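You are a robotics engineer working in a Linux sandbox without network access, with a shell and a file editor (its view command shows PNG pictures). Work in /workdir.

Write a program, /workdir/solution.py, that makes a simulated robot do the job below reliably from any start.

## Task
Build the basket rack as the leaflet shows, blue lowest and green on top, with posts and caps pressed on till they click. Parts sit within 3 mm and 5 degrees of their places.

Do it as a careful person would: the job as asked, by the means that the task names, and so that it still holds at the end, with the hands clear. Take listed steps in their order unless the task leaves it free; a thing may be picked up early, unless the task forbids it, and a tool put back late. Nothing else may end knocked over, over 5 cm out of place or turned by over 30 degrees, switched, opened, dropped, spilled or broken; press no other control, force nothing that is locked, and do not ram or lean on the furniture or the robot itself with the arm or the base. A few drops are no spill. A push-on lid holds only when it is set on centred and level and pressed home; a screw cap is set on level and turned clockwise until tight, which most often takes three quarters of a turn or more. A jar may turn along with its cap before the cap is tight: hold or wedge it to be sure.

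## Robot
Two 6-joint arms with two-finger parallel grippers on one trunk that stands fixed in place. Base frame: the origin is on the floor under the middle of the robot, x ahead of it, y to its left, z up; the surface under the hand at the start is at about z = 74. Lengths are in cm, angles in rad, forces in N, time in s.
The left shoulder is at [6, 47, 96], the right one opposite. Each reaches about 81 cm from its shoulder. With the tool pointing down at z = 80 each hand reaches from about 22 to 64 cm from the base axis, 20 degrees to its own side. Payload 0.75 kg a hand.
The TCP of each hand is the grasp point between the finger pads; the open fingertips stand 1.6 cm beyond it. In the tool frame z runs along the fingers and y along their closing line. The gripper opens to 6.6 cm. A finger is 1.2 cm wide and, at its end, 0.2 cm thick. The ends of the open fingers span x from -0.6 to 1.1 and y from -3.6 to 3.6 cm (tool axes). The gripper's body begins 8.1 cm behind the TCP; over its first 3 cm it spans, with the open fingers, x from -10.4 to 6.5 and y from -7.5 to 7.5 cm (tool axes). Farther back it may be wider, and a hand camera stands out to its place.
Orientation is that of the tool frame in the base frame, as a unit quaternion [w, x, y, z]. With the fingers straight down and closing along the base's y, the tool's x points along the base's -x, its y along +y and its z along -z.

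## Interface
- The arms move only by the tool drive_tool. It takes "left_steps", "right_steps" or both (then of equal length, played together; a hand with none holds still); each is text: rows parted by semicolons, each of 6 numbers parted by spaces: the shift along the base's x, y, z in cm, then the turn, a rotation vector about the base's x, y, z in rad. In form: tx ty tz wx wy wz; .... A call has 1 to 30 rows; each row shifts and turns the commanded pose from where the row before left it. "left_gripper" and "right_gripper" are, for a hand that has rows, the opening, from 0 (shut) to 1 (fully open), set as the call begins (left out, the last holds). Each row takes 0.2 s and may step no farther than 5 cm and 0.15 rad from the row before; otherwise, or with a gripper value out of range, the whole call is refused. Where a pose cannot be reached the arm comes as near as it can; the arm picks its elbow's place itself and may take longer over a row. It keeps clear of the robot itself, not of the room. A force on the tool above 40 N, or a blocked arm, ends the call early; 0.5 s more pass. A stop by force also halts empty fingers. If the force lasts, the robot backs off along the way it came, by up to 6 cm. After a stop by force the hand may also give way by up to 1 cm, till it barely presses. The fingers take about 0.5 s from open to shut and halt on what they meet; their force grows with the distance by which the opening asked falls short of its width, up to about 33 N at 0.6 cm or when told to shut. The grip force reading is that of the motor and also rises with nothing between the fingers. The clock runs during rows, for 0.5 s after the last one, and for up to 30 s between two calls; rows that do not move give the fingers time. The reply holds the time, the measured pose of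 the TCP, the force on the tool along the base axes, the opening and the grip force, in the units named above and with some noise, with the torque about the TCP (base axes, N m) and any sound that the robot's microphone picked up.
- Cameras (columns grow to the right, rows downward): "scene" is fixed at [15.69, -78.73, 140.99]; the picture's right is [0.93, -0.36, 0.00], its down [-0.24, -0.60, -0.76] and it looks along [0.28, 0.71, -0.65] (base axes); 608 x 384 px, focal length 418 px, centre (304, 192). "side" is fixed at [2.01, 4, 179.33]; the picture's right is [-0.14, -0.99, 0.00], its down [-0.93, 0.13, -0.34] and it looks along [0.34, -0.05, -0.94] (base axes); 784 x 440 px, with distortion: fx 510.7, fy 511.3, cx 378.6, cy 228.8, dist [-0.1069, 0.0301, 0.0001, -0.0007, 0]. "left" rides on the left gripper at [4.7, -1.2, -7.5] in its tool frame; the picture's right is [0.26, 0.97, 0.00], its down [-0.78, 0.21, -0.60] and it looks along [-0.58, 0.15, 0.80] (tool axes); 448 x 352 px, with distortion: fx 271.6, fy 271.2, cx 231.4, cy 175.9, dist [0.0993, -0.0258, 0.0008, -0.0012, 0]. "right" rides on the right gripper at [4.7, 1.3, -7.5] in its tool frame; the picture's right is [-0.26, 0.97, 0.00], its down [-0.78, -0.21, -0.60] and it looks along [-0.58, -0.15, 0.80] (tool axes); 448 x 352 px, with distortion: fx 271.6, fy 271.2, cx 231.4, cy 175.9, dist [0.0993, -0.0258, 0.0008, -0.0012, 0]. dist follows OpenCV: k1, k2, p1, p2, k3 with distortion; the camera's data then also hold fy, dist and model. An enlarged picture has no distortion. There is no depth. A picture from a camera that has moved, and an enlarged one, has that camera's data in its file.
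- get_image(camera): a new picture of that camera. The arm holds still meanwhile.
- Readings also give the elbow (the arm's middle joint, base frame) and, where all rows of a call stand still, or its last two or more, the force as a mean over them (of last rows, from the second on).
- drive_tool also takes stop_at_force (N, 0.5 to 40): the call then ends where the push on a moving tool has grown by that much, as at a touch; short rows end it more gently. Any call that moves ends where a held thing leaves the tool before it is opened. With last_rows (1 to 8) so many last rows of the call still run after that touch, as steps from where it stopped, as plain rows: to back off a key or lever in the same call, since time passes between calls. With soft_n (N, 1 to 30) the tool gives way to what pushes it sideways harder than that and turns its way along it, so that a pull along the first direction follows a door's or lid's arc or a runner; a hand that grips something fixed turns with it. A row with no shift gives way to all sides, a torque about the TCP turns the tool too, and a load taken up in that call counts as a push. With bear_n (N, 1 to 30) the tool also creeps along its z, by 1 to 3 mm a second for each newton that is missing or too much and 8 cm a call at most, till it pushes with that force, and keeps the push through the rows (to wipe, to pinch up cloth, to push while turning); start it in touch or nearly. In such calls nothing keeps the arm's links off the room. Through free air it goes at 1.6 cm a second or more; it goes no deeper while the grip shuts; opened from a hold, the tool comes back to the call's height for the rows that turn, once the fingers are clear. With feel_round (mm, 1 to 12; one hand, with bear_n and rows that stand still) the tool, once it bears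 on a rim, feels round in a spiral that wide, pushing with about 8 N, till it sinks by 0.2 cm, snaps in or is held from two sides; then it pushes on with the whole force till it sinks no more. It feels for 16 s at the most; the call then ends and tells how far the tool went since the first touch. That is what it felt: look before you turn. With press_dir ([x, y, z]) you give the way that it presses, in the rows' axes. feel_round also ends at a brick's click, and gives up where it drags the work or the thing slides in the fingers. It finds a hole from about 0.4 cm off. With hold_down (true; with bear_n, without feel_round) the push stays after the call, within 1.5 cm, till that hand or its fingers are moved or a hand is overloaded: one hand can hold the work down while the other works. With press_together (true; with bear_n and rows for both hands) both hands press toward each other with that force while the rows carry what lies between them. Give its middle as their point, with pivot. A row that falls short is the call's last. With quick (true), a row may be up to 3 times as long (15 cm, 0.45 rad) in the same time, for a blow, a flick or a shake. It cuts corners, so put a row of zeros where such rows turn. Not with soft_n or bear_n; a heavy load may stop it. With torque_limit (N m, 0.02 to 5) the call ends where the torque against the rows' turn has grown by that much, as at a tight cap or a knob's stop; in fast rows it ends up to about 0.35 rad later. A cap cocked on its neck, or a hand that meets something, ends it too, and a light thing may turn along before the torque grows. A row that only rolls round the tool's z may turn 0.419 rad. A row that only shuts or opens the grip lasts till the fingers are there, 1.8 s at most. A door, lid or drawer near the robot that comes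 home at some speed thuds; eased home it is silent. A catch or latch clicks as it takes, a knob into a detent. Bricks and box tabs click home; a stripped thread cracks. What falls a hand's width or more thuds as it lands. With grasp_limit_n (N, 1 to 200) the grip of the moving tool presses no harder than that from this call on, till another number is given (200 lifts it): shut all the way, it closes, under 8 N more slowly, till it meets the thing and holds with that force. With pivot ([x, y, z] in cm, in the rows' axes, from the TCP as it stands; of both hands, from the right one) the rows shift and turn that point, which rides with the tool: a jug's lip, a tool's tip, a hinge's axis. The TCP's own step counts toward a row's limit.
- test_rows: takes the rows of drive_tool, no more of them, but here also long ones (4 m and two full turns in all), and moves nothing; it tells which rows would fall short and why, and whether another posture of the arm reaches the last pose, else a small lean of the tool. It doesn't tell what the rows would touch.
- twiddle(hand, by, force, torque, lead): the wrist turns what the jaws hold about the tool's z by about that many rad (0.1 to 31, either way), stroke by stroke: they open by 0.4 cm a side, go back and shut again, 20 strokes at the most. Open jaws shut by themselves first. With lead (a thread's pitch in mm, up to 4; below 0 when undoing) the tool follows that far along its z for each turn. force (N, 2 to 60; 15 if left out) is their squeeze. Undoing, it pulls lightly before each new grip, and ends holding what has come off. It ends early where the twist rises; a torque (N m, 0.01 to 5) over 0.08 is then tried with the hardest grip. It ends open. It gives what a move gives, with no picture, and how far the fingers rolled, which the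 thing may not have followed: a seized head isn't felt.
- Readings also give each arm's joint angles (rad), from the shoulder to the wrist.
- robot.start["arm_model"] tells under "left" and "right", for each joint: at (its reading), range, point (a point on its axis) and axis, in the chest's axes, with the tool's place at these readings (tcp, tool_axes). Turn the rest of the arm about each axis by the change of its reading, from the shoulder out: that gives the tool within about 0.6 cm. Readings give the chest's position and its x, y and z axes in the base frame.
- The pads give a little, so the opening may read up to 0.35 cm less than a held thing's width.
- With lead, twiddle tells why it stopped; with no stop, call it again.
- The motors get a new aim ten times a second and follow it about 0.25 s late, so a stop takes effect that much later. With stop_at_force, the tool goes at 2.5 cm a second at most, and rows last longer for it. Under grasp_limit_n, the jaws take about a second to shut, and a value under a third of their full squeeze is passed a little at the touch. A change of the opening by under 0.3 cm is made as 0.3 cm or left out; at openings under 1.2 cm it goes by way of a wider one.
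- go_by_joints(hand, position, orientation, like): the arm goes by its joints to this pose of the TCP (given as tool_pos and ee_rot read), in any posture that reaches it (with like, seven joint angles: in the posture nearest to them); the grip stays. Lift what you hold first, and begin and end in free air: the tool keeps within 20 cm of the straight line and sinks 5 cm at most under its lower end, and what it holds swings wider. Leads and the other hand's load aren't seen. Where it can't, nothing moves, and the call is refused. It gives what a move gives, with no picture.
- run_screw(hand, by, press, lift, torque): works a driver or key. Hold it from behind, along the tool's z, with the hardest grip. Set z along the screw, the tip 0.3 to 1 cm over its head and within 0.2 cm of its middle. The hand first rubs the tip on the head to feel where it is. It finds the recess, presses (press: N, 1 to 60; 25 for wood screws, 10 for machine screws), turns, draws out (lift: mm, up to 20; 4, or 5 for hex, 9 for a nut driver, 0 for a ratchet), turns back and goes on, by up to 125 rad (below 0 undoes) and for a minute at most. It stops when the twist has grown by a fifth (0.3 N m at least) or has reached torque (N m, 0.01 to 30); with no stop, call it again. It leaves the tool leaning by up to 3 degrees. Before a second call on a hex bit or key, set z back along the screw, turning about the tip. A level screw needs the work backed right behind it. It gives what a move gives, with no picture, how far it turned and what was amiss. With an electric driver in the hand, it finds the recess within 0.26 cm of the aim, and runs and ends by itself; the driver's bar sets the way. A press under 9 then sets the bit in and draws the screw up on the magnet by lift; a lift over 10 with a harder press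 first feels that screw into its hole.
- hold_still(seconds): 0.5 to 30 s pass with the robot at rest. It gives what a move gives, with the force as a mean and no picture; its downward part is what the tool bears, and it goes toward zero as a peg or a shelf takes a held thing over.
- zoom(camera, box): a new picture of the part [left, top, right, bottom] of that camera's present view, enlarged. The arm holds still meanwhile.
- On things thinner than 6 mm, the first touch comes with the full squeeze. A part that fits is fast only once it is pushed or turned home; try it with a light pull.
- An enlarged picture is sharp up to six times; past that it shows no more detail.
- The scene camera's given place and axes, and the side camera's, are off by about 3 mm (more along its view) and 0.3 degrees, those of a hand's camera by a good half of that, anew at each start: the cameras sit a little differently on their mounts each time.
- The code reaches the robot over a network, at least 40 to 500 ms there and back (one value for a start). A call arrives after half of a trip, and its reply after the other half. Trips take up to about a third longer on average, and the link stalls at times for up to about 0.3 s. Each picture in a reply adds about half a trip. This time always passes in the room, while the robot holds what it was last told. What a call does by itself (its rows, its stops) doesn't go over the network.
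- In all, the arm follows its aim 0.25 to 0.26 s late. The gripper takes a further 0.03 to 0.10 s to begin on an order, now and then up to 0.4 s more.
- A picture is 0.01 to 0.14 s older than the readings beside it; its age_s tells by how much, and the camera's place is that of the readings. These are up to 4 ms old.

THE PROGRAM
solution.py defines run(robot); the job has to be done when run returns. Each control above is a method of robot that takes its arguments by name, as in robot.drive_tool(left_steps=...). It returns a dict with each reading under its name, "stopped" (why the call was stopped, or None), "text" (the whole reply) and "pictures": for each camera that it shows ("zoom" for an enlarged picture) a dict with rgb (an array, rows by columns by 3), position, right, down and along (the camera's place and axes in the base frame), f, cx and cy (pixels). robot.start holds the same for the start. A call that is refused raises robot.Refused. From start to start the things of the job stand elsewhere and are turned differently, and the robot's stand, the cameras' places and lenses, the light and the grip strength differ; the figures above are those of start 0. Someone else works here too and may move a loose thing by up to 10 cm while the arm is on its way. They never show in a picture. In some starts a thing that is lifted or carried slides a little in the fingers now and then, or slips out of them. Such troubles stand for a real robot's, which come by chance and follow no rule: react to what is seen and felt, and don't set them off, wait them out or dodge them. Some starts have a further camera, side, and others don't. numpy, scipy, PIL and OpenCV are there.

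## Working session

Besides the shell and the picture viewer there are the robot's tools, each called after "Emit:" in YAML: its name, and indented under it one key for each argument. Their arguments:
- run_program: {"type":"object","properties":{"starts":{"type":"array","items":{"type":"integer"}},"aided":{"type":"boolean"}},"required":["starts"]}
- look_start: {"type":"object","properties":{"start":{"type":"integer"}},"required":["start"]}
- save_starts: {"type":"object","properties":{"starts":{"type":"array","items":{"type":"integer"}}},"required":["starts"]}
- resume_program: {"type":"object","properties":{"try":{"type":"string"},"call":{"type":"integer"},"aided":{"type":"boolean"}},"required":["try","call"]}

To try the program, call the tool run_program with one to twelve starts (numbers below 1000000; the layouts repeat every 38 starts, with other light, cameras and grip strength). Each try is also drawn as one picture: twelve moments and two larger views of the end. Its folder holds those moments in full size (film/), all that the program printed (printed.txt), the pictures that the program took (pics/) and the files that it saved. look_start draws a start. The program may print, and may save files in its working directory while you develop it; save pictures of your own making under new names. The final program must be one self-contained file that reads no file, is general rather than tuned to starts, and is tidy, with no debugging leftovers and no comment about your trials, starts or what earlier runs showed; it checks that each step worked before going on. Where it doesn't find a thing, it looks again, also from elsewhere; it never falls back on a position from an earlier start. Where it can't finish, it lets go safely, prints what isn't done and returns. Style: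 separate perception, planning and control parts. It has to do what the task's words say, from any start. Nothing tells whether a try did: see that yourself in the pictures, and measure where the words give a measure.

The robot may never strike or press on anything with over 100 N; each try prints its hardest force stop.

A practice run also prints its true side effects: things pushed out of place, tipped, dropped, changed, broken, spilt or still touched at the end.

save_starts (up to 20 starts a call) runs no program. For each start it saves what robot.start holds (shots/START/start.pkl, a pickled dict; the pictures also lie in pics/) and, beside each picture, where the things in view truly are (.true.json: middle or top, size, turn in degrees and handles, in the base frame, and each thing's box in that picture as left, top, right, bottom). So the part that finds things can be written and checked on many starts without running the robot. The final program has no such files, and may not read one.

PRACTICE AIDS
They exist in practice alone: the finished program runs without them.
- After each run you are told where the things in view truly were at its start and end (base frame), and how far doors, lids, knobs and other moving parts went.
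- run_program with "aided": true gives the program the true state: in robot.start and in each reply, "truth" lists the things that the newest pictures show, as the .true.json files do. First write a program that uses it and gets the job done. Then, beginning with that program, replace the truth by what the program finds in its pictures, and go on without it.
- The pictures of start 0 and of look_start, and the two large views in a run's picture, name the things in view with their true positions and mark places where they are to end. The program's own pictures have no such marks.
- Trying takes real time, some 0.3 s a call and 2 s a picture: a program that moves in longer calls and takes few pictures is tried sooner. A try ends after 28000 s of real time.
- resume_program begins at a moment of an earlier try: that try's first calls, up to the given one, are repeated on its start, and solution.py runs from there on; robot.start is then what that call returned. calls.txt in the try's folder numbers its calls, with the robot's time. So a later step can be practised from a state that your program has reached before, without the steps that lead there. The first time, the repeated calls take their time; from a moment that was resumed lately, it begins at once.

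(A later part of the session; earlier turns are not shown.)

```bash
cd /workdir && cat src/a0_head.py src/b0_kin.py src/b1_model.py src/c0_shapes.py src/c1_parts.py
```

```text
"""Builds the three-tier basket rack of the leaflet with two soft arms.

Perception fits shape models of the parts to picture edges, planning searches
grasps and paths with a model of the arms, and control steers a held part on to
its seat by what the hand's camera sees. Lengths are in cm, angles in rad.
"""
import collections
import copy
import functools
import heapq
import itertools
import math
import os

os.environ.setdefault("OPENBLAS_NUM_THREADS", "1")

import cv2
import numpy as np

cv2.setNumThreads(1)


# =============================================================================
# Geometry
# =============================================================================

X_AXIS, Y_AXIS, UP = np.eye(3)
norm = np.linalg.norm


def unit(v):
    return v / (norm(v, axis=-1, keepdims=True) + 1e-12)


def wrap(angle, period=2 * math.pi):
    return (angle + period / 2) % period - period / 2


def rotation(vector):
    """Rotation matrix of a rotation vector."""
    return cv2.Rodrigues(np.asarray(vector, float))[0]


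def rotation_vector(matrix):
    half = 0.5 * np.array([matrix[2, 1] - matrix[1, 2], matrix[0, 2] - matrix[2, 0],
                           matrix[1, 0] - matrix[0, 1]])
    if half @ half < 1e-7 and np.trace(matrix) > 0:
        return half
    return cv2.Rodrigues(np.ascontiguousarray(matrix))[0].ravel()


def frame(position=(0, 0, 0), axes=None):
    """Homogeneous 4 x 4 pose."""
    pose = np.eye(4)
    pose[:3, 3] = position
    if axes is not None:
        pose[:3, :3] = axes
    return pose


def turn_y(angle):
    c, s = math.cos(angle), math.sin(angle)
    return np.array([[c, 0, s, 0], [0, 1, 0, 0], [-s, 0, c, 0], [0, 0, 0, 1.0]])


def turn_z(angle):
    c, s = math.cos(angle), math.sin(angle)
    return np.array([[c, -s, 0, 0], [s, c, 0, 0], [0, 0, 1, 0], [0, 0, 0, 1.0]])


def inverse(pose):
    return frame(-pose[:3, :3].T @ pose[:3, 3], pose[:3, :3].T)


def apply(pose, points):
    return np.asarray(points, float) @ pose[:3, :3].T + pose[:3, 3]


def shifted(pose, offset):
    return frame(pose[:3, 3] + offset, pose[:3, :3])


def nudged(pose, step):
    """The pose shifted by step[:3] and turned about its own origin by step[3:]."""
    return frame(pose[:3, 3] + step[:3], rotation(step[3:]) @ pose[:3, :3])


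def difference(pose, origin):
    """The step with which nudged() takes origin to pose."""
    return np.concatenate([pose[:3, 3] - origin[:3, 3],
                           rotation_vector(pose[:3, :3] @ origin[:3, :3].T)])


def orthonormal(matrix):
    u, _, vt = np.linalg.svd(matrix)
    return u @ vt


def heading(vector):
    return math.atan2(vector[1], vector[0])


def swing(source, target):
    """The smallest rotation that takes one unit vector to another."""
    axis = np.cross(source, target)
    return rotation(unit(axis) * math.atan2(norm(axis), source @ target))


# =============================================================================
# Model of the arms
# =============================================================================

SIDES = ("left", "right")
UPPER_ARM = (5.955, 0.0, 30.0)
FOREARM = 30.0
HAND_LENGTH = 19.97
FULL_OPENING = 6.6
JOINT_LOW = np.array([-3.05, -1.81, 0.04, -3.05, -1.83, -3.05])
JOINT_HIGH = np.array([3.05, 1.22, 3.10, 3.05, 2.19, 3.05])
POINTING_DOWN = turn_y(math.pi)


class Chain:
    """Kinematics of an arm: waist, shoulder, elbow, forearm roll, wrist bend, wrist roll."""

    def __init__(self, shoulder):
        self.shoulder = np.asarray(shoulder, float)

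    def links(self, q):
        """Frames after each of the six joints, then the tool's."""
        waist = frame(self.shoulder) @ turn_z(q[0])
        upper = waist @ turn_y(q[1])
        fore = upper @ frame(UPPER_ARM) @ turn_y(q[2])
        rolled = fore @ frame((0, 0, FOREARM)) @ turn_z(q[3])
        wrist = rolled @ turn_y(q[4])
        hand = wrist @ turn_z(q[5])
        return waist, upper, fore, rolled, wrist, hand, hand @ frame((0, 0, HAND_LENGTH))

    def tool(self, q):
        return self.links(q)[-1]

    def axes(self, q):
        """A point on each joint's axis, the axes' directions, and the tool's pose."""
        links = self.links(q)
        points = np.array([link[:3, 3] for link in links[:6]])
        directions = np.array([link[:3, k] for link, k in zip(links, (2, 1, 1, 2, 1, 2))])
        return points, directions, links[-1]

    def jacobian(self, q):
        points, directions, tool = self.axes(q)
        return np.vstack([np.cross(directions, tool[:3, 3] - points).T, directions.T])

    def joints(self, pose, near=None):
        """Elbow-up joint angles for a tool pose, or None where it is out of reach."""
        wrist = pose[:3, 3] - HAND_LENGTH * pose[:3, 2] - self.shoulder
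        upper, kink = math.hypot(*UPPER_ARM), math.atan2(UPPER_ARM[0], UPPER_ARM[2])
        cosine = (wrist @ wrist - upper ** 2 - FOREARM ** 2) / (2 * upper * FOREARM)
        if abs(cosine) > 1:
            return None
        bend = math.acos(cosine)
        lean = (math.atan2(math.hypot(*wrist[:2]), wrist[2])
                - math.atan2(FOREARM * math.sin(bend), upper + FOREARM * cosine))
        m = (turn_z(heading(wrist)) @ turn_y(lean + bend)).T @ pose
        q = np.array([heading(wrist), lean - kink, bend + kink, math.atan2(m[1, 2], m[0, 2]),
                      math.atan2(math.hypot(m[0, 2], m[1, 2]), m[2, 2]),
                      math.atan2(m[2, 1], -m[2, 0])])
        if near is None:
            return q
        options = (near + wrap(q - near), near + wrap(flipped_wrist(q) - near))
        return min(options, key=lambda option: np.abs(option - near).sum())


def flipped_wrist(q):
    """The other set of wrist angles that gives the same tool pose."""
    return np.array([q[0], q[1], q[2], wrap(q[3] + math.pi), -q[4], wrap(q[5] + math.pi)])


# Link number, mass in kg and centre of mass in the link's frame.
LINK_MASSES = ((1, 0.8, (2, 0, 22)), (2, 0.32, (0, 0, 10)), (3, 0.41, (0, 0, -5)),
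               (4, 0.12, (0, 0, 4.5)), (5, 0.6, (-1.5, 0, 10)))


class ArmModel(Chain):
    """An arm's nominal chain, with a fitted account of how the real arm differs from it.

    Joint angles are "read" as the motors tell them or "true" as the links stand.
    """

    def __init__(self, side, start):
        given = start["arm_model"][side]
        super().__init__(np.round(np.add(start["chest position"], given["point"][1]), 1))
        self.side = side
        self.signs = np.array([-1, 1, 1, -1, 1, -1] if side == "left" else [1] * 6)
        tool = self.tool(self.from_readings(given["at"]))
        self.mount = inverse(tool) @ camera_pose(start["pictures"][side])
        # Joint offsets, their give under torque, the base's shift and tilt, the camera's seat.
        self.errors = Unknown([0.02] * 3 + [0.05] * 3 + [1e-5, 4e-4, 1e-3, 4e-3, 3e-3, 8e-3]
                              + [0.6, 0.25, 0.12, 0.004, 0.008, 1e-5] + [0.14] * 3 + [0.003] * 3)

    def from_readings(self, angles):
        return np.asarray(angles, float)[[0, 1, 3, 4, 5, 6]] * self.signs

    def gravity(self, q):
        """Torque of the arm's weight about each joint, in N m."""
        links = self.links(q)
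        points, directions, _ = self.axes(q)
        torque = np.zeros(6)
        for k, mass, centre in LINK_MASSES:
            lever = apply(links[k], centre) - points[:k + 1]
            torque[:k + 1] += 0.0981 * mass * (directions[:k + 1, 1] * lever[:, 0]
                                               - directions[:k + 1, 0] * lever[:, 1])
        return torque

    def base(self, errors=None):
        """The motion that takes the nominal chain to where the real one stands."""
        errors = self.errors.value if errors is None else errors
        return nudged(frame(self.shoulder), errors[12:18]) @ frame(-self.shoulder)

    def offsets(self, q):
        """True less read joint angles."""
        return self.errors.value[:6] + self.errors.value[6:12] * self.gravity(q)

    def true_tool(self, true_q):
        return self.base() @ self.tool(true_q)

    def true_joints(self, pose, near=None):
        return self.joints(inverse(self.base()) @ pose, near)

    def true_mount(self, errors=None):
        errors = self.errors.value if errors is None else errors
        return nudged(self.mount, errors[18:])

    def camera_placement(self, read_q):
        torque = self.gravity(read_q)
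        return Placement(lambda e: self.base(e) @ self.tool(read_q + e[:6] + e[6:12] * torque)
                         @ self.true_mount(e), self.errors)


# =============================================================================
# Shapes
# =============================================================================

BLOCK_EDGES = np.array([(i, i | bit) for bit in (1, 2, 4) for i in range(8) if not i & bit])
BLOCK_FACES = [[i for i in range(8) if bool(i & bit) == side]
               for bit in (1, 2, 4) for side in (False, True)]


def block(xs, ys, zs):
    """The eight corners of a box."""
    return np.array(list(itertools.product(xs, ys, zs)), float)


def taper(near, far):
    """The eight corners of a solid between two rectangles, each given as (xs, ys, z)."""
    return np.array([(end[0][i], end[1][j], end[2])
                     for i in (0, 1) for j in (0, 1) for end in (near, far)], float)


class Shape:
    """A union of convex solids.

    blocks: six-sided solids by their corners; cones: (x, y, z0, z1, r0, r1)
    about an upright axis; domes: (x, y, z0, z1, r), half an ellipsoid.
    """

    def __init__(self, blocks=(), cones=(), domes=()):
        self.blocks = np.array(blocks, float).reshape(-1, 8, 3)
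        self.cones = np.array(cones, float).reshape(-1, 6)
        self.domes = np.array(domes, float).reshape(-1, 5)
        faces = self.blocks[:, BLOCK_FACES]
        normals = unit(np.cross(faces[:, :, 3] - faces[:, :, 0], faces[:, :, 2] - faces[:, :, 1]))
        outward = faces.mean(2) - self.blocks.mean(1)[:, None]
        self.normals = normals * np.sign((normals * outward).sum(-1, keepdims=True))
        self.offsets = (self.normals * faces.mean(2)).sum(-1)
        # Round solids as (x, y, z0, z1, a, b, c) with radius^2 = a z^2 + 2 b z + c.
        rounds, boxes = [], list(self.blocks)
        for x, y, z0, z1, r0, r1 in self.cones:
            slope, r = (r1 - r0) / (z1 - z0), max(r0, r1)
            base = r0 - slope * z0
            rounds.append((x, y, z0, z1, slope ** 2, slope * base, base ** 2))
            boxes.append(block((x - r, x + r), (y - r, y + r), (z0, z1)))
        for x, y, z0, z1, r in self.domes:
            k = (r / (z1 - z0)) ** 2
            rounds.append((x, y, z0, z1, -k, k * z0, r * r - k * z0 * z0))
            boxes.append(block((x - r, x + r), (y - r, y + r), (z0, z1)))
        self.rounds = np.array(rounds, float).reshape(-1, 7)
        self.lows, self.highs = np.min(boxes, axis=1), np.max(boxes, axis=1)
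        self.corners = block(*zip(self.lows.min(0), self.highs.max(0)))
        self.middle = self.corners.mean(0)
        self.radius = norm(self.corners[0] - self.middle)
        self._creases = {}
        ring = np.array([turn_z(angle)[:3, 0] for angle in np.arange(12) * math.pi / 6])
        vertices = [self.blocks.reshape(-1, 3)]
        for x, y, z0, z1, r0, r1 in self.cones:
            vertices += [(x, y, z0) + r0 * ring, (x, y, z1) + r1 * ring]
        for x, y, z0, z1, r in self.domes:
            vertices += [(x, y, z0 + 0.7 * (z1 - z0)) + 0.71 * r * ring, [(x, y, z1)]]
        self.vertices = np.vstack(vertices)

    def creases(self, spacing):
        """Points along the sharp edges, and the edges' directions there."""
        level = round(2 * math.log2(spacing))
        if level not in self._creases:
            spacing = 2 ** (level / 2)
            points, tangents = [], []
            for start, end in self.blocks[:, BLOCK_EDGES].reshape(-1, 2, 3):
                count = max(1, round(norm(end - start) / spacing))
                points.append(start + np.outer((np.arange(count) + 0.5) / count, end - start))
                tangents.append(np.tile(unit(end - start), (count, 1)))
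            rings = {(x, y, z, r) for x, y, z0, z1, r0, r1 in self.cones
                     for z, r in ((z0, r0), (z1, r1))}
            for x, y, z, r in sorted(rings):
                angles = np.linspace(0, 2 * math.pi, max(10, round(6.3 * r / spacing)), False)
                radial = np.stack([np.cos(angles), np.sin(angles), 0 * angles], 1)
                points.append((x, y, z) + r * radial)
                tangents.append(np.cross(UP, radial))
            self._creases[level] = np.vstack(points), np.vstack(tangents)
        return self._creases[level]

    def contour(self, eye, spacing):
        """Points and directions of every line that may show as an edge from the eye."""
        points, tangents = ([item] for item in self.creases(spacing))
        for x, y, z0, z1, r0, r1 in self.cones:
            span = math.hypot(eye[0] - x, eye[1] - y)
            at_eye = r0 + (r1 - r0) * (eye[2] - z0) / (z1 - z0)
            if abs(at_eye) >= span:
                continue
            count = max(1, round((z1 - z0) / spacing))
            for sign in (-1, 1):
                angle = math.atan2(eye[1] - y, eye[0] - x) + sign * math.acos(at_eye / span)
                c, s = math.cos(angle), math.sin(angle)
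                run = np.array([(r1 - r0) * c, (r1 - r0) * s, z1 - z0])
                points.append((x + r0 * c, y + r0 * s, z0)
                              + ((np.arange(count) + 0.5) / count)[:, None] * run)
                tangents.append(np.broadcast_to(run / math.hypot(*run), (count, 3)))
        for x, y, z0, z1, r in self.domes:
            scale = np.array([r, r, z1 - z0])
            toward = (eye - (x, y, z0)) / scale
            first = unit(np.cross(toward, (0.01, 0.02, 1.0)))
            second = unit(np.cross(toward, first))
            angles = np.linspace(0, 2 * math.pi, max(14, round(6.3 * r / spacing)), False)[:, None]
            rim = (toward / (toward @ toward) + math.sqrt(max(0, 1 - 1 / (toward @ toward)))
                   * (np.cos(angles) * first + np.sin(angles) * second))
            upper = rim[:, 2] > 0
            points.append((x, y, z0) + rim[upper] * scale)
            tangents.append(unit((np.cos(angles) * second - np.sin(angles) * first)[upper] * scale))
        return np.vstack(points), np.vstack(tangents)

    def cast(self, eye, rays):
        """For each ray, the multiple of it at which it meets the shape, and the normal there."""
        depth, normal = np.full(len(rays), np.inf), np.zeros((len(rays), 3))
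        index = np.arange(len(rays))
        with np.errstate(divide="ignore", invalid="ignore"):
            if len(self.blocks):
                slope = self.normals @ rays.T
                crossing = (self.offsets - self.normals @ eye)[..., None] / slope
                entries = np.where(slope < 0, crossing, -np.inf)
                enter, leave = entries.max(1), np.where(slope > 0, crossing, np.inf).min(1)
                enter[(enter > leave) | (enter < 0)] = np.inf
                first = enter.argmin(0)
                depth = enter[first, index]
                normal = self.normals[first, entries[first, :, index].argmax(1)]
            if len(self.rounds):
                x, y, z0, z1, a, b, c = self.rounds.T[..., None]
                ex, ey, ez = eye[0] - x, eye[1] - y, eye[2]
                dx, dy, dz = rays.T
                qa = dx * dx + dy * dy - a * dz * dz
                qb = ex * dx + ey * dy - (a * ez + b) * dz
                qc = ex * ex + ey * ey - (a * ez + 2 * b) * ez - c
                low, high = (z0 - ez) / dz, (z1 - ez) / dz
                near, far = np.minimum(low, high), np.maximum(low, high)
                on_end = (qa * near + 2 * qb) * near + qc <= 0
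                enter = np.where(on_end, near, (-qb - np.sqrt(qb * qb - qa * qc)) / qa)
                enter[~((enter >= near) & (enter <= far) & (enter > 0))] = np.inf
                first = enter.argmin(0)
                won = np.flatnonzero(enter[first, index] < depth)
                first = first[won]
                depth[won] = enter[first, won]
                hit, solid = eye + depth[won, None] * rays[won], self.rounds[first]
                side = np.column_stack([hit[:, :2] - solid[:, :2],
                                        -solid[:, 4] * hit[:, 2] - solid[:, 5]])
                normal[won] = np.where(on_end[first, won, None],
                                       -np.sign(rays[won, 2:]) * UP, unit(side))
        return depth, normal

    def distance(self, points):
        """Distance of points from the shape, taking each solid as a box or a cylinder."""
        middle, half = (self.lows + self.highs) / 2, (self.highs - self.lows) / 2
        dx, dy, dz = (np.abs(points[:, k] - middle[:, k, None]) for k in range(3))
        count = len(self.blocks)
        dx[count:], dy[count:] = np.hypot(dx[count:], dy[count:]), 0
        dx, dy, dz = dx - half[:, :1], dy - half[:, 1:2], dz - half[:, 2:]
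        outside = np.sqrt(np.maximum(dx, 0) ** 2 + np.maximum(dy, 0) ** 2 + np.maximum(dz, 0) ** 2)
        return (outside + np.minimum(np.maximum(np.maximum(dx, dy), dz), 0)).min(0)


TABLE = 74.0
WORK_AREA = np.array([[17.0, -68.0], [80.0, 62.0]])
CORNERS = np.array([(9.4, 6.4), (9.4, -6.4), (-9.4, -6.4), (-9.4, 6.4)])
BASKET_HEIGHT = 4.5
POST_LENGTH = 7.0
POST_RADIUS = 1.05
PEG_LENGTH = 1.2


def inside_work_area(points):
    return np.all((points[..., :2] > WORK_AREA[0]) & (points[..., :2] < WORK_AREA[1]), axis=-1)


def pegged_column(x, y, height, radius):
    return [(x, y, 0, height, radius, radius), (x, y, height, height + 1.03, 0.6, 0.6),
            (x, y, height + 1.03, height + PEG_LENGTH, 0.6, 0.44)]


def basket_shape():
    """Origin under the middle, x along the long walls."""
    blocks, cones = [block((-9.5, 9.5), (-6.5, 6.5), (0.02, 0.3))], []
    for s in (-1, 1):
        blocks.append(block((s * 9.27, s * 9.55), (-6.4, 6.4), (0, 4.45)))
        blocks.append(block((-9.4, 9.4), (s * 6.27, s * 6.55), (0, 4.45)))
    for (x, y), (sx, sy) in zip(CORNERS, np.sign(CORNERS)):
        blocks.append(block((sx * 0.2, sx * 0.5), (sy * 5.76, y), (0.1, 3.8)))
        cones += pegged_column(x, y, BASKET_HEIGHT, 1.1)
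    return Shape(blocks, cones)


def cup_shape():
    """Origin under the middle, the hook toward +y."""
    blocks = [block((-2.55, 2.55), ys, (0, 4.95)) for ys in ((-2.53, -2.28), (1.58, 1.83))]
    blocks += [block((s * 2.53, s * 2.78), (-2.28, 1.58), (0, 4.95)) for s in (-1, 1)]
    blocks += [block((-2.6, 2.6), (-2.35, 1.65), (0.02, 0.25)),
               block((-2, 2), (1.7, 2.58), (4.7, 4.96)), block((-2, 2), (2.29, 2.58), (3.25, 4.7))]
    return Shape(blocks, [(x, y, 0, 4.95, 0.3, 0.3) for x in (-2.47, 2.47) for y in (-2.22, 1.52)])


SHAPES = {
    "basket": basket_shape(),
    "cup": cup_shape(),
    "post": Shape(cones=pegged_column(0, 0, POST_LENGTH, POST_RADIUS)),
    "cap": Shape(cones=[(0, 0, 0, 1.65, 1.05, 1.05)], domes=[(0, 0, 1.65, 2.43, 1.05)]),
    "divider": Shape([block((-6.15, 6.15), (-0.15, 0.15), (0, 3.97)),
                      block((-4.9, 4.9), (-0.8, 0.8), (0, 0.22))]),
}


KIT = {("basket", "blue"): 1, ("basket", "pink"): 1, ("basket", "green"): 1, ("cup", "yellow"): 2,
       ("divider", "yellow"): 1, ("post", "white"): 8, ("cap", "white"): 4}


def resting(kind, turn):
    """Pose of a part so turned that it rests on z = 0 with its middle over the origin."""
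    shape, pose = SHAPES[kind], frame(axes=rotation(turn))
    return shifted(pose, -np.r_[apply(pose, shape.middle)[:2], apply(pose, shape.vertices)[:, 2].min()])


QUARTER = math.pi / 2
# The ways a part can rest, the usual one first, each with the yaw after which it looks the same.
RESTS = {kind: [(resting(kind, turn), period * math.pi) for turn, period in ways] for kind, ways in {
    "basket": [((0, 0, 0), 1)],
    "post": [((0, QUARTER, 0), 2), ((0, 0, 0), 0)],
    "cap": [((0, 0, 0), 0), ((0, QUARTER, 0), 2), ((0, math.pi, 0), 0)],
    "divider": [((0, 0, 0), 1), ((QUARTER + 0.17, 0, 0), 2)],
    "cup": [((0, 0, 0), 2), ((QUARTER, 0, 0), 2), ((0.22 - QUARTER, 0, 0), 2), ((0, QUARTER, 0), 2),
            ((0, -QUARTER, 0), 2), ((0, math.pi, 0), 2)],
}.items()}


def finger_shape(opening, margin=0.0):
    """Both fingers in the tool frame, grown by a margin."""
    gap, m = opening / 2, margin
    return Shape([taper(((-0.25 - m, 0.75 + m), (s * (gap - m), s * (gap + 0.2 + m)), 1.6 + m),
                        ((-2.8 - m, 2.5 + m), (s * (gap + 0.7 - m), s * (gap + 3.3 + m)), -5.2))
                  for s in (-1, 1)])


HAND = Shape([block((-2.2, 3.2), (-7.6, 7.6), (-10.3, -7.3)), block((3.2, 6.7), (-2.9, 2.9), (-10.0, -6.7)),
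              block((-4.0, 1.8), (-2.4, 2.4), (-13.5, -10.3)), block((-11.7, -2.2), (-2.4, 2.4), (-14.0, -8.6))],
             [(0, 0, -23.0, -13.5, 3.5, 3.5)])
ARM_LINK = Shape(cones=[(0, 0, -3.0, 33.0, 4.2, 4.2)])
PEDESTAL = Shape(cones=[(0, 0, -14.0, -4.0, 10.5, 10.5), (0, 0, -4.0, 4.0, 7.0, 7.0)])


def arm_solids(model, q):
    """Shapes and poses of an arm's parts, without the fingers."""
    base, links = model.base(), model.links(q)
    return [(HAND, base @ links[6]), (ARM_LINK, base @ links[2]),
            (ARM_LINK, base @ links[1] @ turn_y(0.1)), (PEDESTAL, base @ links[0])]


TIER = BASKET_HEIGHT + POST_LENGTH


def corner_seats(height):
    return [frame((x, y, height)) for x, y in CORNERS]


# The leaflet's steps: kind, colour and seats in the blue basket's frame.
STEPS = [
    ("basket", "blue", [np.eye(4)]),
    ("post", "white", corner_seats(BASKET_HEIGHT)),
    ("basket", "pink", [frame((0, 0, TIER))]),
    ("post", "white", corner_seats(TIER + BASKET_HEIGHT)),
    ("basket", "green", [frame((0, 0, 2 * TIER))]),
    ("cap", "white", corner_seats(2 * TIER + BASKET_HEIGHT)),
    ("divider", "yellow", [frame((0, 0, 2 * TIER + 0.3)) @ turn_z(QUARTER)]),
    ("cup", "yellow", [frame((s * 11.43, 0, 2 * TIER - 0.2)) @ turn_z(s * QUARTER) for s in (-1, 1)]),
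]
```

```bash
cd /workdir && cat src/d0_vision.py src/d1_detect.py
```

```text
# =============================================================================
# Perception: pictures, edges and pose fitting
# =============================================================================

# Hue of each colour as an angle in the plane of log colour ratios, and its least saturation.
HUES = {"pink": (-0.35, 0.14), "yellow": (0.87, 0.42), "green": (2.45, 0.13), "blue": (-2.85, 0.17)}
EDGE_SPACING = 5.0      # px between the points at which an edge is measured


class Unknown:
    """Numbers to be fitted, with a Gaussian belief about them."""

    def __init__(self, spread):
        self.value = np.zeros(len(spread))
        self.expected = self.value.copy()
        self.information = np.diag(1 / np.square(np.asarray(spread, float)))
        self.covariance = np.diag(np.square(spread))


class Placement:
    """A pose that is a function of unknowns."""

    def __init__(self, function, *unknowns):
        self.function, self.unknowns = function, unknowns

    @classmethod
    def fixed(cls, pose):
        return cls(lambda: pose)

    @classmethod
    def near(cls, pose, spread, pivot=None):
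        """Free to shift along and turn about the axes of a pivot frame, by so much each."""
        pivot = frame(pose[:3, 3]) if pivot is None else pivot
        rest, free = inverse(pivot) @ pose, np.flatnonzero(spread)

        def function(values):
            step = np.zeros(6)
            step[free] = values
            return pivot @ frame(step[:3], rotation(step[3:])) @ rest
        return cls(function, Unknown(np.asarray(spread, float)[free]))

    def then(self, other):
        """The placement of something that is placed in this one's frame."""
        count = len(self.unknowns)
        return Placement(lambda *v: self.function(*v[:count]) @ other.function(*v[count:]),
                         *self.unknowns, *other.unknowns)

    def pose(self):
        return self.function(*(unknown.value for unknown in self.unknowns))

    def motions(self):
        """For each unknown, the twists about the base's origin that its numbers cause."""
        values = [unknown.value for unknown in self.unknowns]
        back, result = inverse(self.function(*values)), []
        for k, value in enumerate(values):
            change = np.array([self.function(*values[:k], value + step, *values[k + 1:]) @ back
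                               for step in 1e-6 * np.eye(len(value))]) * 1e6
            result.append((self.unknowns[k], change[:, (0, 1, 2, 2, 0, 1), (3, 3, 3, 1, 2, 0)].T))
        return result

    def uncertainty(self):
        """Standard deviations of the position and of the orientation, each along its worst axis."""
        to_origin = np.eye(6)
        to_origin[:3, 3:] = np.cross(np.eye(3), self.pose()[:3, 3]).T
        covariance = sum((to_origin @ twists @ unknown.covariance @ twists.T @ to_origin.T
                          for unknown, twists in self.motions()), np.zeros((6, 6)))
        return tuple(math.sqrt(np.linalg.eigvalsh(covariance[k:k + 3, k:k + 3])[-1]) for k in (0, 3))


class Body:
    """A thing with a shape, a colour and a pose in the base frame."""

    def __init__(self, kind, colour, pose):
        self.kind, self.colour, self.shape = kind, colour, SHAPES[kind]
        self.set_pose(pose)

    def set_pose(self, pose):
        self.pose, self.placement = pose, Placement.fixed(pose)

    @property
    def middle(self):
        return apply(self.pose, self.shape.middle)


def chroma(rgb, cast=(0.0, 0.0)):
    """Two log colour ratios that don't change with brightness."""
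    log = np.log(rgb + 6.0)
    red, green, blue = log[..., 0], log[..., 1], log[..., 2]
    return red - 0.5 * (green + blue) - cast[0], 0.866 * (green - blue) - cast[1]


def has_colour(rgb, colour, cast):
    """Which pixels have that colour; white stands for any light enough grey."""
    a, b = chroma(rgb, cast)
    if colour == "white":
        return (a * a + b * b < 0.17 ** 2) & (rgb[..., 1] > 60)
    hue, saturation = HUES[colour]
    along, across = a * math.cos(hue) + b * math.sin(hue), b * math.cos(hue) - a * math.sin(hue)
    width = 0.2 if colour == "yellow" else 0.48
    return (along > saturation) & (np.abs(across) < width * along) & (rgb.sum(-1) > 100)


def camera_pose(picture):
    axes = np.column_stack([picture["right"], picture["down"], picture["along"]])
    return frame(picture["position"], orthonormal(axes))


class View:
    """An undistorted picture with its camera's placement and what blocks its sight."""

    def __init__(self, picture, placement=None, cast=None):
        self.rgb = np.ascontiguousarray(picture["rgb"], np.uint8)
        self.focal, self.centre = float(picture["f"]), np.array([picture["cx"], picture["cy"]]) - 0.5
        self.size = np.array(self.rgb.shape[1::-1])
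        self.placement = placement or Placement.fixed(camera_pose(picture))
        self.pose = self.placement.pose()
        self.cast = table_level(self)[1] if cast is None else cast
        self.name = None
        self.screens = []       # (shape, pose in the camera's frame)

    def frozen(self):
        """The same view with its camera held where it has been fitted."""
        view = copy.copy(self)
        view.placement = Placement.fixed(self.pose)
        return view

    def project(self, points):
        """Pixels and depths of points in the base frame."""
        local = (np.asarray(points) - self.pose[:3, 3]) @ self.pose[:3, :3]
        depth = np.maximum(local[..., 2], 1e-3)
        return self.centre + self.focal * local[..., :2] / depth[..., None], depth

    def rays(self, pixels):
        """Directions in the base frame, of unit depth, through pixels."""
        flat = (np.asarray(pixels) - self.centre) / self.focal
        return flat @ self.pose[:3, :2].T + self.pose[:3, 2]

    def on_level(self, pixels, height):
        rays = self.rays(pixels)
        return self.pose[:3, 3] + rays * ((height - self.pose[2, 3]) / np.minimum(rays[..., 2:], -1e-3))

    def contains(self, pixels, margin=0):
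        return np.all((pixels >= margin) & (pixels <= self.size - 1 - margin), axis=-1)

    def may_show(self, body):
        local = apply(inverse(self.pose), body.middle)
        low, high = -self.centre / self.focal, (self.size - self.centre) / self.focal
        outside = np.r_[(low * local[2] - local[:2]) / np.hypot(low, 1),
                        (local[:2] - high * local[2]) / np.hypot(high, 1)]
        return outside.max() < body.shape.radius

    def sample(self, pixels):
        pixels = np.asarray(pixels, np.float32)
        grid = pixels.reshape(len(pixels), -1, 2)
        colours = cv2.remap(self.rgb, grid, None, cv2.INTER_LINEAR, borderMode=cv2.BORDER_REPLICATE)
        return colours.reshape(pixels.shape[:-1] + (3,)).astype(np.float32)

    def trace(self, pixels, bodies):
        """What the model shows at pixels: index of the body (-1 none, -2 screen), depth, normal."""
        rays, eye = self.rays(pixels), self.pose[:3, 3]
        directions = unit(rays)
        owner, depth = np.full(len(rays), -1), np.full(len(rays), 1e4)
        normal = np.zeros((len(rays), 3))
        solids = [(k, body.shape, body.pose) for k, body in enumerate(bodies)]
        solids += [(-2, shape, self.pose @ pose) for shape, pose in self.screens]
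        for k, shape, pose in solids:
            toward, axes = apply(pose, shape.middle) - eye, pose[:3, :3]
            close = np.flatnonzero(toward @ toward - (directions @ toward) ** 2 < shape.radius ** 2)
            if len(close):
                reach, facing = shape.cast((eye - pose[:3, 3]) @ axes, rays[close] @ axes)
                won = reach < depth[close]
                close = close[won]
                owner[close], depth[close], normal[close] = k, reach[won], facing[won] @ axes.T
        return owner, depth, normal


class Sighting:
    """The edges of one body that should show in one view, and where they were found."""

    def __init__(self, view, body, points, tangents, outline):
        self.view, self.body = view, body
        self.points, self.tangents, self.outline = points, tangents, outline
        self.across = self.targets = self.found = None

    def search(self, reach):
        """Looks for each edge up to so many pixels to either side of where it is expected."""
        view, colour = self.view, self.body.colour
        pixels, along, self.across, _ = edge_pixels(view, self.body.pose, self.points, self.tangents)
        steps = np.arange(-reach - 3, reach + 4)
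        line = pixels[:, None] + steps[:, None] * self.across[:, None]
        profile = view.sample(line[:, None] + np.array([-1.3, 0, 1.3])[:, None, None]
                              * along[:, None, None]).mean(1)
        contrast = norm(profile[:, 2:] - profile[:, :-2], axis=-1)
        before, strength, after = contrast[:, 1:-3], contrast[:, 2:-2], contrast[:, 3:-1]
        own = has_colour(profile, colour, view.cast)
        inside, outside = own[:, :-6], own[:, 6:]
        if colour == "white":
            level = profile.sum(-1)
            border = inside & (~outside | (level[:, :-6] > 1.2 * level[:, 6:]))
        else:
            border = (inside | own[:, 1:-5]) & ~outside
        valid = np.where(self.outline[:, None], border, inside & outside & (reach <= 3))
        valid &= (strength >= before) & (strength > after) & (strength > 9)
        valid &= view.contains(line[:, 3:-3], 3)
        score = valid * np.sqrt(strength) * np.exp(-0.5 * (steps[3:-3] / reach) ** 2)
        pick = np.arange(len(pixels)), score.argmax(1)
        curve = np.maximum(2 * strength[pick] - before[pick] - after[pick], 1e-3)
        offset = pick[1] - reach + 0.5 * (after[pick] - before[pick]) / curve
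        self.found = valid[pick]
        self.targets = pixels + np.where(self.found, offset, 0)[:, None] * self.across

    def errors(self):
        pixels, _ = self.view.project(apply(self.body.pose, self.points))
        return ((self.targets - pixels) * self.across).sum(1)

    def equations(self, tolerance):
        """Robust normal equations for a twist of the body against the camera."""
        view = self.view
        points = apply(self.body.pose, self.points)
        pixels, depth = view.project(points)
        errors = ((self.targets - pixels) * self.across).sum(1)
        local = np.column_stack([self.across * view.focal,
                                 -(self.across * (pixels - view.centre)).sum(1)]) / depth[:, None]
        slope = local @ view.pose[:3, :3].T
        rows = np.hstack([slope, np.cross(points, slope)])
        noise = 0.8 ** 2 + (0.025 * view.focal / depth) ** 2
        weight = self.found * np.where(self.outline, 1.0, 0.4) / noise
        weight = weight / (1 + (errors / tolerance) ** 2) ** 2
        return rows.T @ (rows * weight[:, None]), rows.T @ (weight * errors)

    def matched(self, tolerance=1.5):
        """For each point of the outline, whether the picture has its edge there."""
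        return (self.found & (np.abs(self.errors()) < tolerance))[self.outline]


def edge_pixels(view, pose, points, tangents):
    """Pixels of a body's edge points, the directions along and across the edge, and depths."""
    pixels, depth = view.project(apply(pose, points))
    along = unit(view.project(apply(pose, points + 0.01 * tangents))[0] - pixels)
    return pixels, along, along[:, ::-1] * (1, -1), depth


def expected_edges(view, subjects, scene):
    """Sightings of the subjects' edges that nothing in the scene hides from the view."""
    scene = [body for body in dict.fromkeys([*subjects, *scene]) if view.may_show(body)]
    candidates, probes = [], []
    for k, body in enumerate(scene):
        if body not in subjects:
            continue
        eye = apply(inverse(body.pose), view.pose[:3, 3])
        spacing = EDGE_SPACING * max(norm(eye - body.shape.middle), 6.0) / view.focal
        points, tangents = body.shape.contour(eye, max(spacing, 0.012 * body.shape.radius))
        pixels, _, across, depth = edge_pixels(view, body.pose, points, tangents)
        keep = view.contains(pixels, 4) & (depth > 1.5)
        if keep.any():
            candidates.append((k, body, points[keep], tangents[keep], depth[keep]))
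            probes += [pixels[keep] + side * across[keep] for side in (-0.3, 0.3, -3.0, 3.0)]
    if not candidates:
        return []
    traced, start, sightings = view.trace(np.vstack(probes), scene), 0, []
    for k, body, points, tangents, depth in candidates:
        owner, reach, normal = (item[start:start + 4 * len(points)].reshape(4, len(points), *item.shape[1:])
                                for item in traced)
        start += 4 * len(points)
        slack = 0.05 + 1.5 * np.sqrt(0.6 * depth / view.focal)
        visible = (((owner[:2] == k) & (np.abs(reach[:2] - depth) < slack)).any(0)
                   & (reach[:2] > depth - slack).all(0)
                   & ~((owner != k) & (reach < depth - slack)).any(0))
        alike = np.array([other.colour == body.colour for other in scene] + [False, False])[owner]
        outline = (alike[0] & ~alike[1] & ~alike[3]) | (alike[1] & ~alike[0] & ~alike[2])
        crease = alike.all(0) & ((normal[0] * normal[1]).sum(1) < 0.6)
        keep = visible & (outline | crease)
        if keep.sum() >= 4:
            tangents = np.where(alike[0, :, None], tangents, -tangents)
            sightings.append(Sighting(view, body, points[keep], tangents[keep], outline[keep]))
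    return sightings


def observe(views, subjects, scene, reach):
    sightings = [s for view in views for s in expected_edges(view, subjects, scene)]
    for sighting in sightings:
        sighting.search(reach)
    return sightings


def solve(sightings, tolerances):
    """Fits the unknowns in the placements of the sightings' views and bodies to the found edges."""
    items = list(dict.fromkeys(item for s in sightings for item in (s.view, s.body)))
    unknowns = list(dict.fromkeys(u for item in items for u in item.placement.unknowns))
    if not unknowns:
        return
    ends = np.cumsum([0] + [len(unknown.value) for unknown in unknowns])
    slots = {u: np.arange(start, end) for u, start, end in zip(unknowns, ends, ends[1:])}
    motions = {item: np.zeros((6, ends[-1])) for item in items}
    for item in items:
        item.pose = item.placement.pose()
        for unknown, twists in item.placement.motions():
            motions[item][:, slots[unknown]] += twists
    for tolerance in tolerances:
        matrix, vector = np.zeros((ends[-1], ends[-1])), np.zeros(ends[-1])
        for unknown, slot in slots.items():
            matrix[np.ix_(slot, slot)] = unknown.information
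            vector[slot] = unknown.information @ (unknown.expected - unknown.value)
        for sighting in sightings:
            motion = motions[sighting.body] - motions[sighting.view]
            used = np.flatnonzero(motion.any(0))
            square, pull = sighting.equations(tolerance)
            matrix[np.ix_(used, used)] += motion[:, used].T @ square @ motion[:, used]
            vector[used] += motion[:, used].T @ pull
        covariance = np.linalg.inv(matrix)
        step = covariance @ vector
        for unknown, slot in slots.items():
            unknown.value = unknown.value + step[slot]
            unknown.covariance = covariance[np.ix_(slot, slot)]
        for item in items:
            item.pose = item.placement.pose()


def adjust(views, subjects, scene=(), reaches=(10, 5, 3, 2)):
    """Finds the subjects' edges and fits to them, again and again with a shrinking reach."""
    for item in (*views, *subjects):
        item.pose = item.placement.pose()
    for reach in reaches:
        sightings = observe(views, subjects, scene, reach)
        solve(sightings, (1.2 * reach, 0.7 * reach, 0.5 * reach))
    return sightings


def support(sightings, body):
    """The share of a body's expected outline that the pictures bear out, and its point count."""
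    matches = [s.matched() for s in sightings if s.body is body]
    count = sum(len(match) for match in matches)
    return sum(match.sum() for match in matches) / max(count, 1), count


def table_level(view):
    """Brightness of the bare table in a view, with its colour cast."""
    rgb = view.rgb[::6, ::6].astype(np.float32)
    rows, columns = np.mgrid[:view.size[1]:6, :view.size[0]:6]
    spots = view.on_level(np.stack([columns, rows], -1), TABLE)
    a, b = chroma(rgb)
    bare = (np.hypot(a, b) < 0.2) & (rgb[..., 1] > 55)
    on_top = bare & inside_work_area(spots)
    bare = on_top if on_top.sum() > 50 else bare
    if not bare.any():
        return 100.0, (0.0, 0.0)
    return np.median(rgb[bare].mean(1)), (np.median(a[bare]), np.median(b[bare]))


def colour_masks(view):
    """For each of the parts' colours, the pixels that have it."""
    rgb = cv2.GaussianBlur(view.rgb, (3, 3), 0.7).astype(np.float32)
    masks = {colour: has_colour(rgb, colour, view.cast) for colour in (*HUES, "white")}
    masks["white"] &= rgb.mean(-1) > 1.33 * table_level(view)[0]
    return masks


def best_aim(view, bodies, span):
    """The turn of the camera, up to span about each axis, that lays the bodies on their colours."""
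    screens, view.screens = view.screens, []
    grid = np.mgrid[-40:view.size[0] + 40:6, -40:view.size[1] + 40:6].reshape(2, -1).T
    owner = view.trace(grid, bodies)[0]
    view.screens = screens
    masks = colour_masks(view)
    dark = view.rgb.max(-1) < 60
    votes = np.array([cv2.GaussianBlur(np.where(mask, 1, np.where(dark, 0.1, -0.6)).astype(np.float32),
                                       (0, 0), 2) for mask in masks.values()])
    votes[:, (0, -1)] = votes[:, :, (0, -1)] = 0.1
    layer = np.array([list(masks).index(bodies[k].colour) for k in owner[owner >= 0]], int)
    weight = 1 / np.sqrt(np.bincount(layer, minlength=1)[layer] + 10.0)
    rays = view.rays(grid[owner >= 0]) @ view.pose[:3, :3]
    best = np.zeros(3)
    for size, count in ((span, 11), (span / 5, 7)):
        steps = np.linspace(-size, size, count)
        turns = best + np.array(list(itertools.product(steps, steps, steps[1::2])))
        turned = rays @ np.array([rotation(turn) for turn in turns])
        pixels = np.clip(view.centre + view.focal * turned[..., :2] / turned[..., 2:] + 0.5,
                         0, view.size - 1).astype(int)
        best = turns[np.argmax(votes[layer, pixels[..., 1], pixels[..., 0]] @ weight
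                               - norm(turns, axis=1))]
    return view.pose[:3, :3] @ best


# =============================================================================
# Perception: finding parts
# =============================================================================

def lying_freely(body, spread=1.5):
    """A placement that lets a resting body slide and turn on its support."""
    return Placement.near(body.pose, (spread, spread, 0, 0, 0, 0.2 * spread), frame(body.middle))


def look_alikes(body):
    """Bodies in the same spot that a rough look could take for this one, itself first."""
    upright = body.pose[2, 2] > 0.7
    count = 4 if body.kind == "cup" else 1 if upright or body.kind == "basket" else 2
    pivot = frame(body.middle)
    return [Body(body.kind, body.colour, pivot @ turn_z(2 * math.pi * k / count) @ inverse(pivot) @ body.pose)
            for k in range(count)]


def agreement(sightings):
    """Between -1 and 1: how closely the pictures bear out all the expected edges."""
    total = weight = 0.0
    for s in sightings:
        weights = np.where(s.outline, 1.0, 0.4)
        total += weights @ (2 * s.found * np.exp(-0.5 * (s.errors() / 1.3) ** 2) - 1)
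        weight += weights.sum()
    return total / (weight + 5)


def best_fitting(candidates, views, scene, reaches=(6, 3, 2)):
    """Fits each resting candidate to the views; gives the best one with its sightings."""
    fits = []
    for body in candidates:
        body.placement = lying_freely(body)
        sightings = adjust(views, [body], scene, reaches)
        fits.append((agreement(sightings) if sightings else -1, body, sightings))
    return max(fits, key=lambda fit: fit[0])[1:]


class Finder:
    """Searches a view for patches of the parts' colours that no known body accounts for."""

    def __init__(self, view, scene):
        self.view, self.scene = view.frozen(), []
        self.masks = {colour: mask.astype(np.uint8) for colour, mask in colour_masks(view).items()}
        # What a pixel without the colour says against a part being there.
        self.against = np.where(view.rgb.max(-1) < 0.55 * table_level(view)[0], 0.2, 1).astype(np.float32)
        for body in scene:
            self.explain(body)

    def outline(self, shape, pose):
        pixels, _ = self.view.project(apply(pose, shape.vertices))
        return cv2.convexHull(np.clip(pixels, -1e4, 1e4).astype(np.float32))[:, 0]

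    def explain(self, body):
        self.scene.append(body)
        if self.view.may_show(body):
            polygon = np.round(self.outline(body.shape, body.pose)).astype(np.int32)
            cv2.fillConvexPoly(self.masks[body.colour], polygon, 0)
            cv2.polylines(self.masks[body.colour], [polygon], True, 0, 4)
            cv2.fillConvexPoly(self.against, polygon, 0.4)

    def patches(self, colour, level):
        """The pixels of each patch that is about as large as some of the parts, largest first."""
        count, labels, stats, centres = cv2.connectedComponentsWithStats(self.masks[colour])
        least, most = {"white": (1.2, 70), "yellow": (5, 150)}.get(colour, (60, 600))
        for k in 1 + np.argsort(-stats[1:, cv2.CC_STAT_AREA])[:30]:
            spot = self.view.on_level(centres[k], level + 1)
            area = stats[k, cv2.CC_STAT_AREA] * (self.view.project(spot)[1] / self.view.focal) ** 2
            if inside_work_area(spot) and least < area < most and stats[k, cv2.CC_STAT_AREA] > 25:
                yield np.argwhere(labels == k)[:, ::-1]

    def match(self, patch, colour, kind, rest, period, level):
        """The pose in which a resting part's outline best covers a patch, and two scores for it."""
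        view, shape = self.view, SHAPES[kind]
        height = level + apply(rest, shape.middle)[2]
        spot = view.on_level(patch.mean(0), height)
        radius = 1.35 * shape.radius * view.focal / view.project(spot)[1]
        scale = min(1.0, 22 / radius)
        low = patch.min(0) - 1.3 * radius
        size = np.ceil((np.ptp(patch, axis=0) + 2.6 * radius) * scale).astype(int) + 3
        against = self.against * (0.5 if colour == "white" else 1)     # in shade, white is as grey as the table
        votes = cv2.warpAffine(np.where(self.masks[colour] > 0, np.float32(1), -against),
                               np.column_stack([scale * np.eye(2), -scale * low]),
                               tuple(size.tolist()), borderValue=-0.1)
        half, best = math.ceil(radius * scale), (-np.inf, 0, None)
        for yaw in np.linspace(0, period, max(1, round(period / 0.2)), False):
            turned = turn_z(yaw) @ rest
            polygon = self.outline(shape, shifted(turned, (*spot[:2], level))) - patch.mean(0)
            stencil = np.zeros((2 * half + 1, 2 * half + 1), np.float32)
            cv2.fillConvexPoly(stencil, np.round(16 * (0.96 * scale * polygon + half)).astype(np.int32),
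                               1, shift=4)
            _, score, _, corner = cv2.minMaxLoc(cv2.matchTemplate(votes, stencil, cv2.TM_CCORR))
            if score / scale ** 2 > best[0]:
                place = view.on_level(low + np.add(corner, half) / scale, height)
                best = score / scale ** 2, score / stencil.sum(), shifted(turned, (*place[:2], level))
        return best

    def identify(self, patch, colour, kinds, level, any_rest):
        """The part that a patch shows, or None."""
        matches = [(*self.match(patch, colour, kind, rest, period, level), kind)
                   for kind in kinds for rest, period in RESTS[kind][:None if any_rest else 1]]
        top = max(match[0] for match in matches)
        candidates = [body for score, share, pose, kind in matches if share > 0.3 and score > 0.7 * top
                      for body in look_alikes(Body(kind, colour, pose))]
        if candidates:
            reaches = (14, 7, 3, 2) if kinds == ["basket"] else (6, 3, 2)
            body, sightings = best_fitting(candidates, [self.view], self.scene, reaches)
            share, count = support(sightings, body)
            in_view = self.view.contains(self.outline(body.shape, body.pose)).mean()
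            if share > 0.62 and count >= 8 and in_view > (0.5 if body.kind == "basket" else 0.9):
                return body
        return None

    def find(self, wanted, level=TABLE, any_rest=False):
        """New bodies of the wanted kinds and colours that rest on the level."""
        found = []
        for colour in dict.fromkeys(colour for _, colour in wanted):
            kinds = [kind for kind, other in wanted if other == colour]
            tried, searching = set(), True
            while searching:
                searching = False
                for patch in list(self.patches(colour, level)):
                    key = len(patch), *patch[0]
                    if key in tried or self.masks[colour][patch[:, 1], patch[:, 0]].mean() < 0.9:
                        continue
                    tried.add(key)
                    body = self.identify(patch, colour, kinds, level, any_rest)
                    if body and not any(overlap(body, other) for other in self.scene):
                        self.explain(body)
                        found.append(body)
                        searching = True
        return found


def overlap(body, other):
    """Whether two bodies would lie well inside each other."""
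    if norm(body.middle - other.middle) > body.shape.radius + other.shape.radius:
        return False
    for one, two in ((body, other), (other, body)):
        core = one.shape.middle + np.vstack([share * (one.shape.vertices - one.shape.middle)
                                             for share in (0.2, 0.6)])
        if (two.shape.distance(apply(inverse(two.pose) @ one.pose, core)) < -0.1).mean() > 0.03:
            return True
    return body.kind == other.kind and norm(body.middle - other.middle) < 1.5
```

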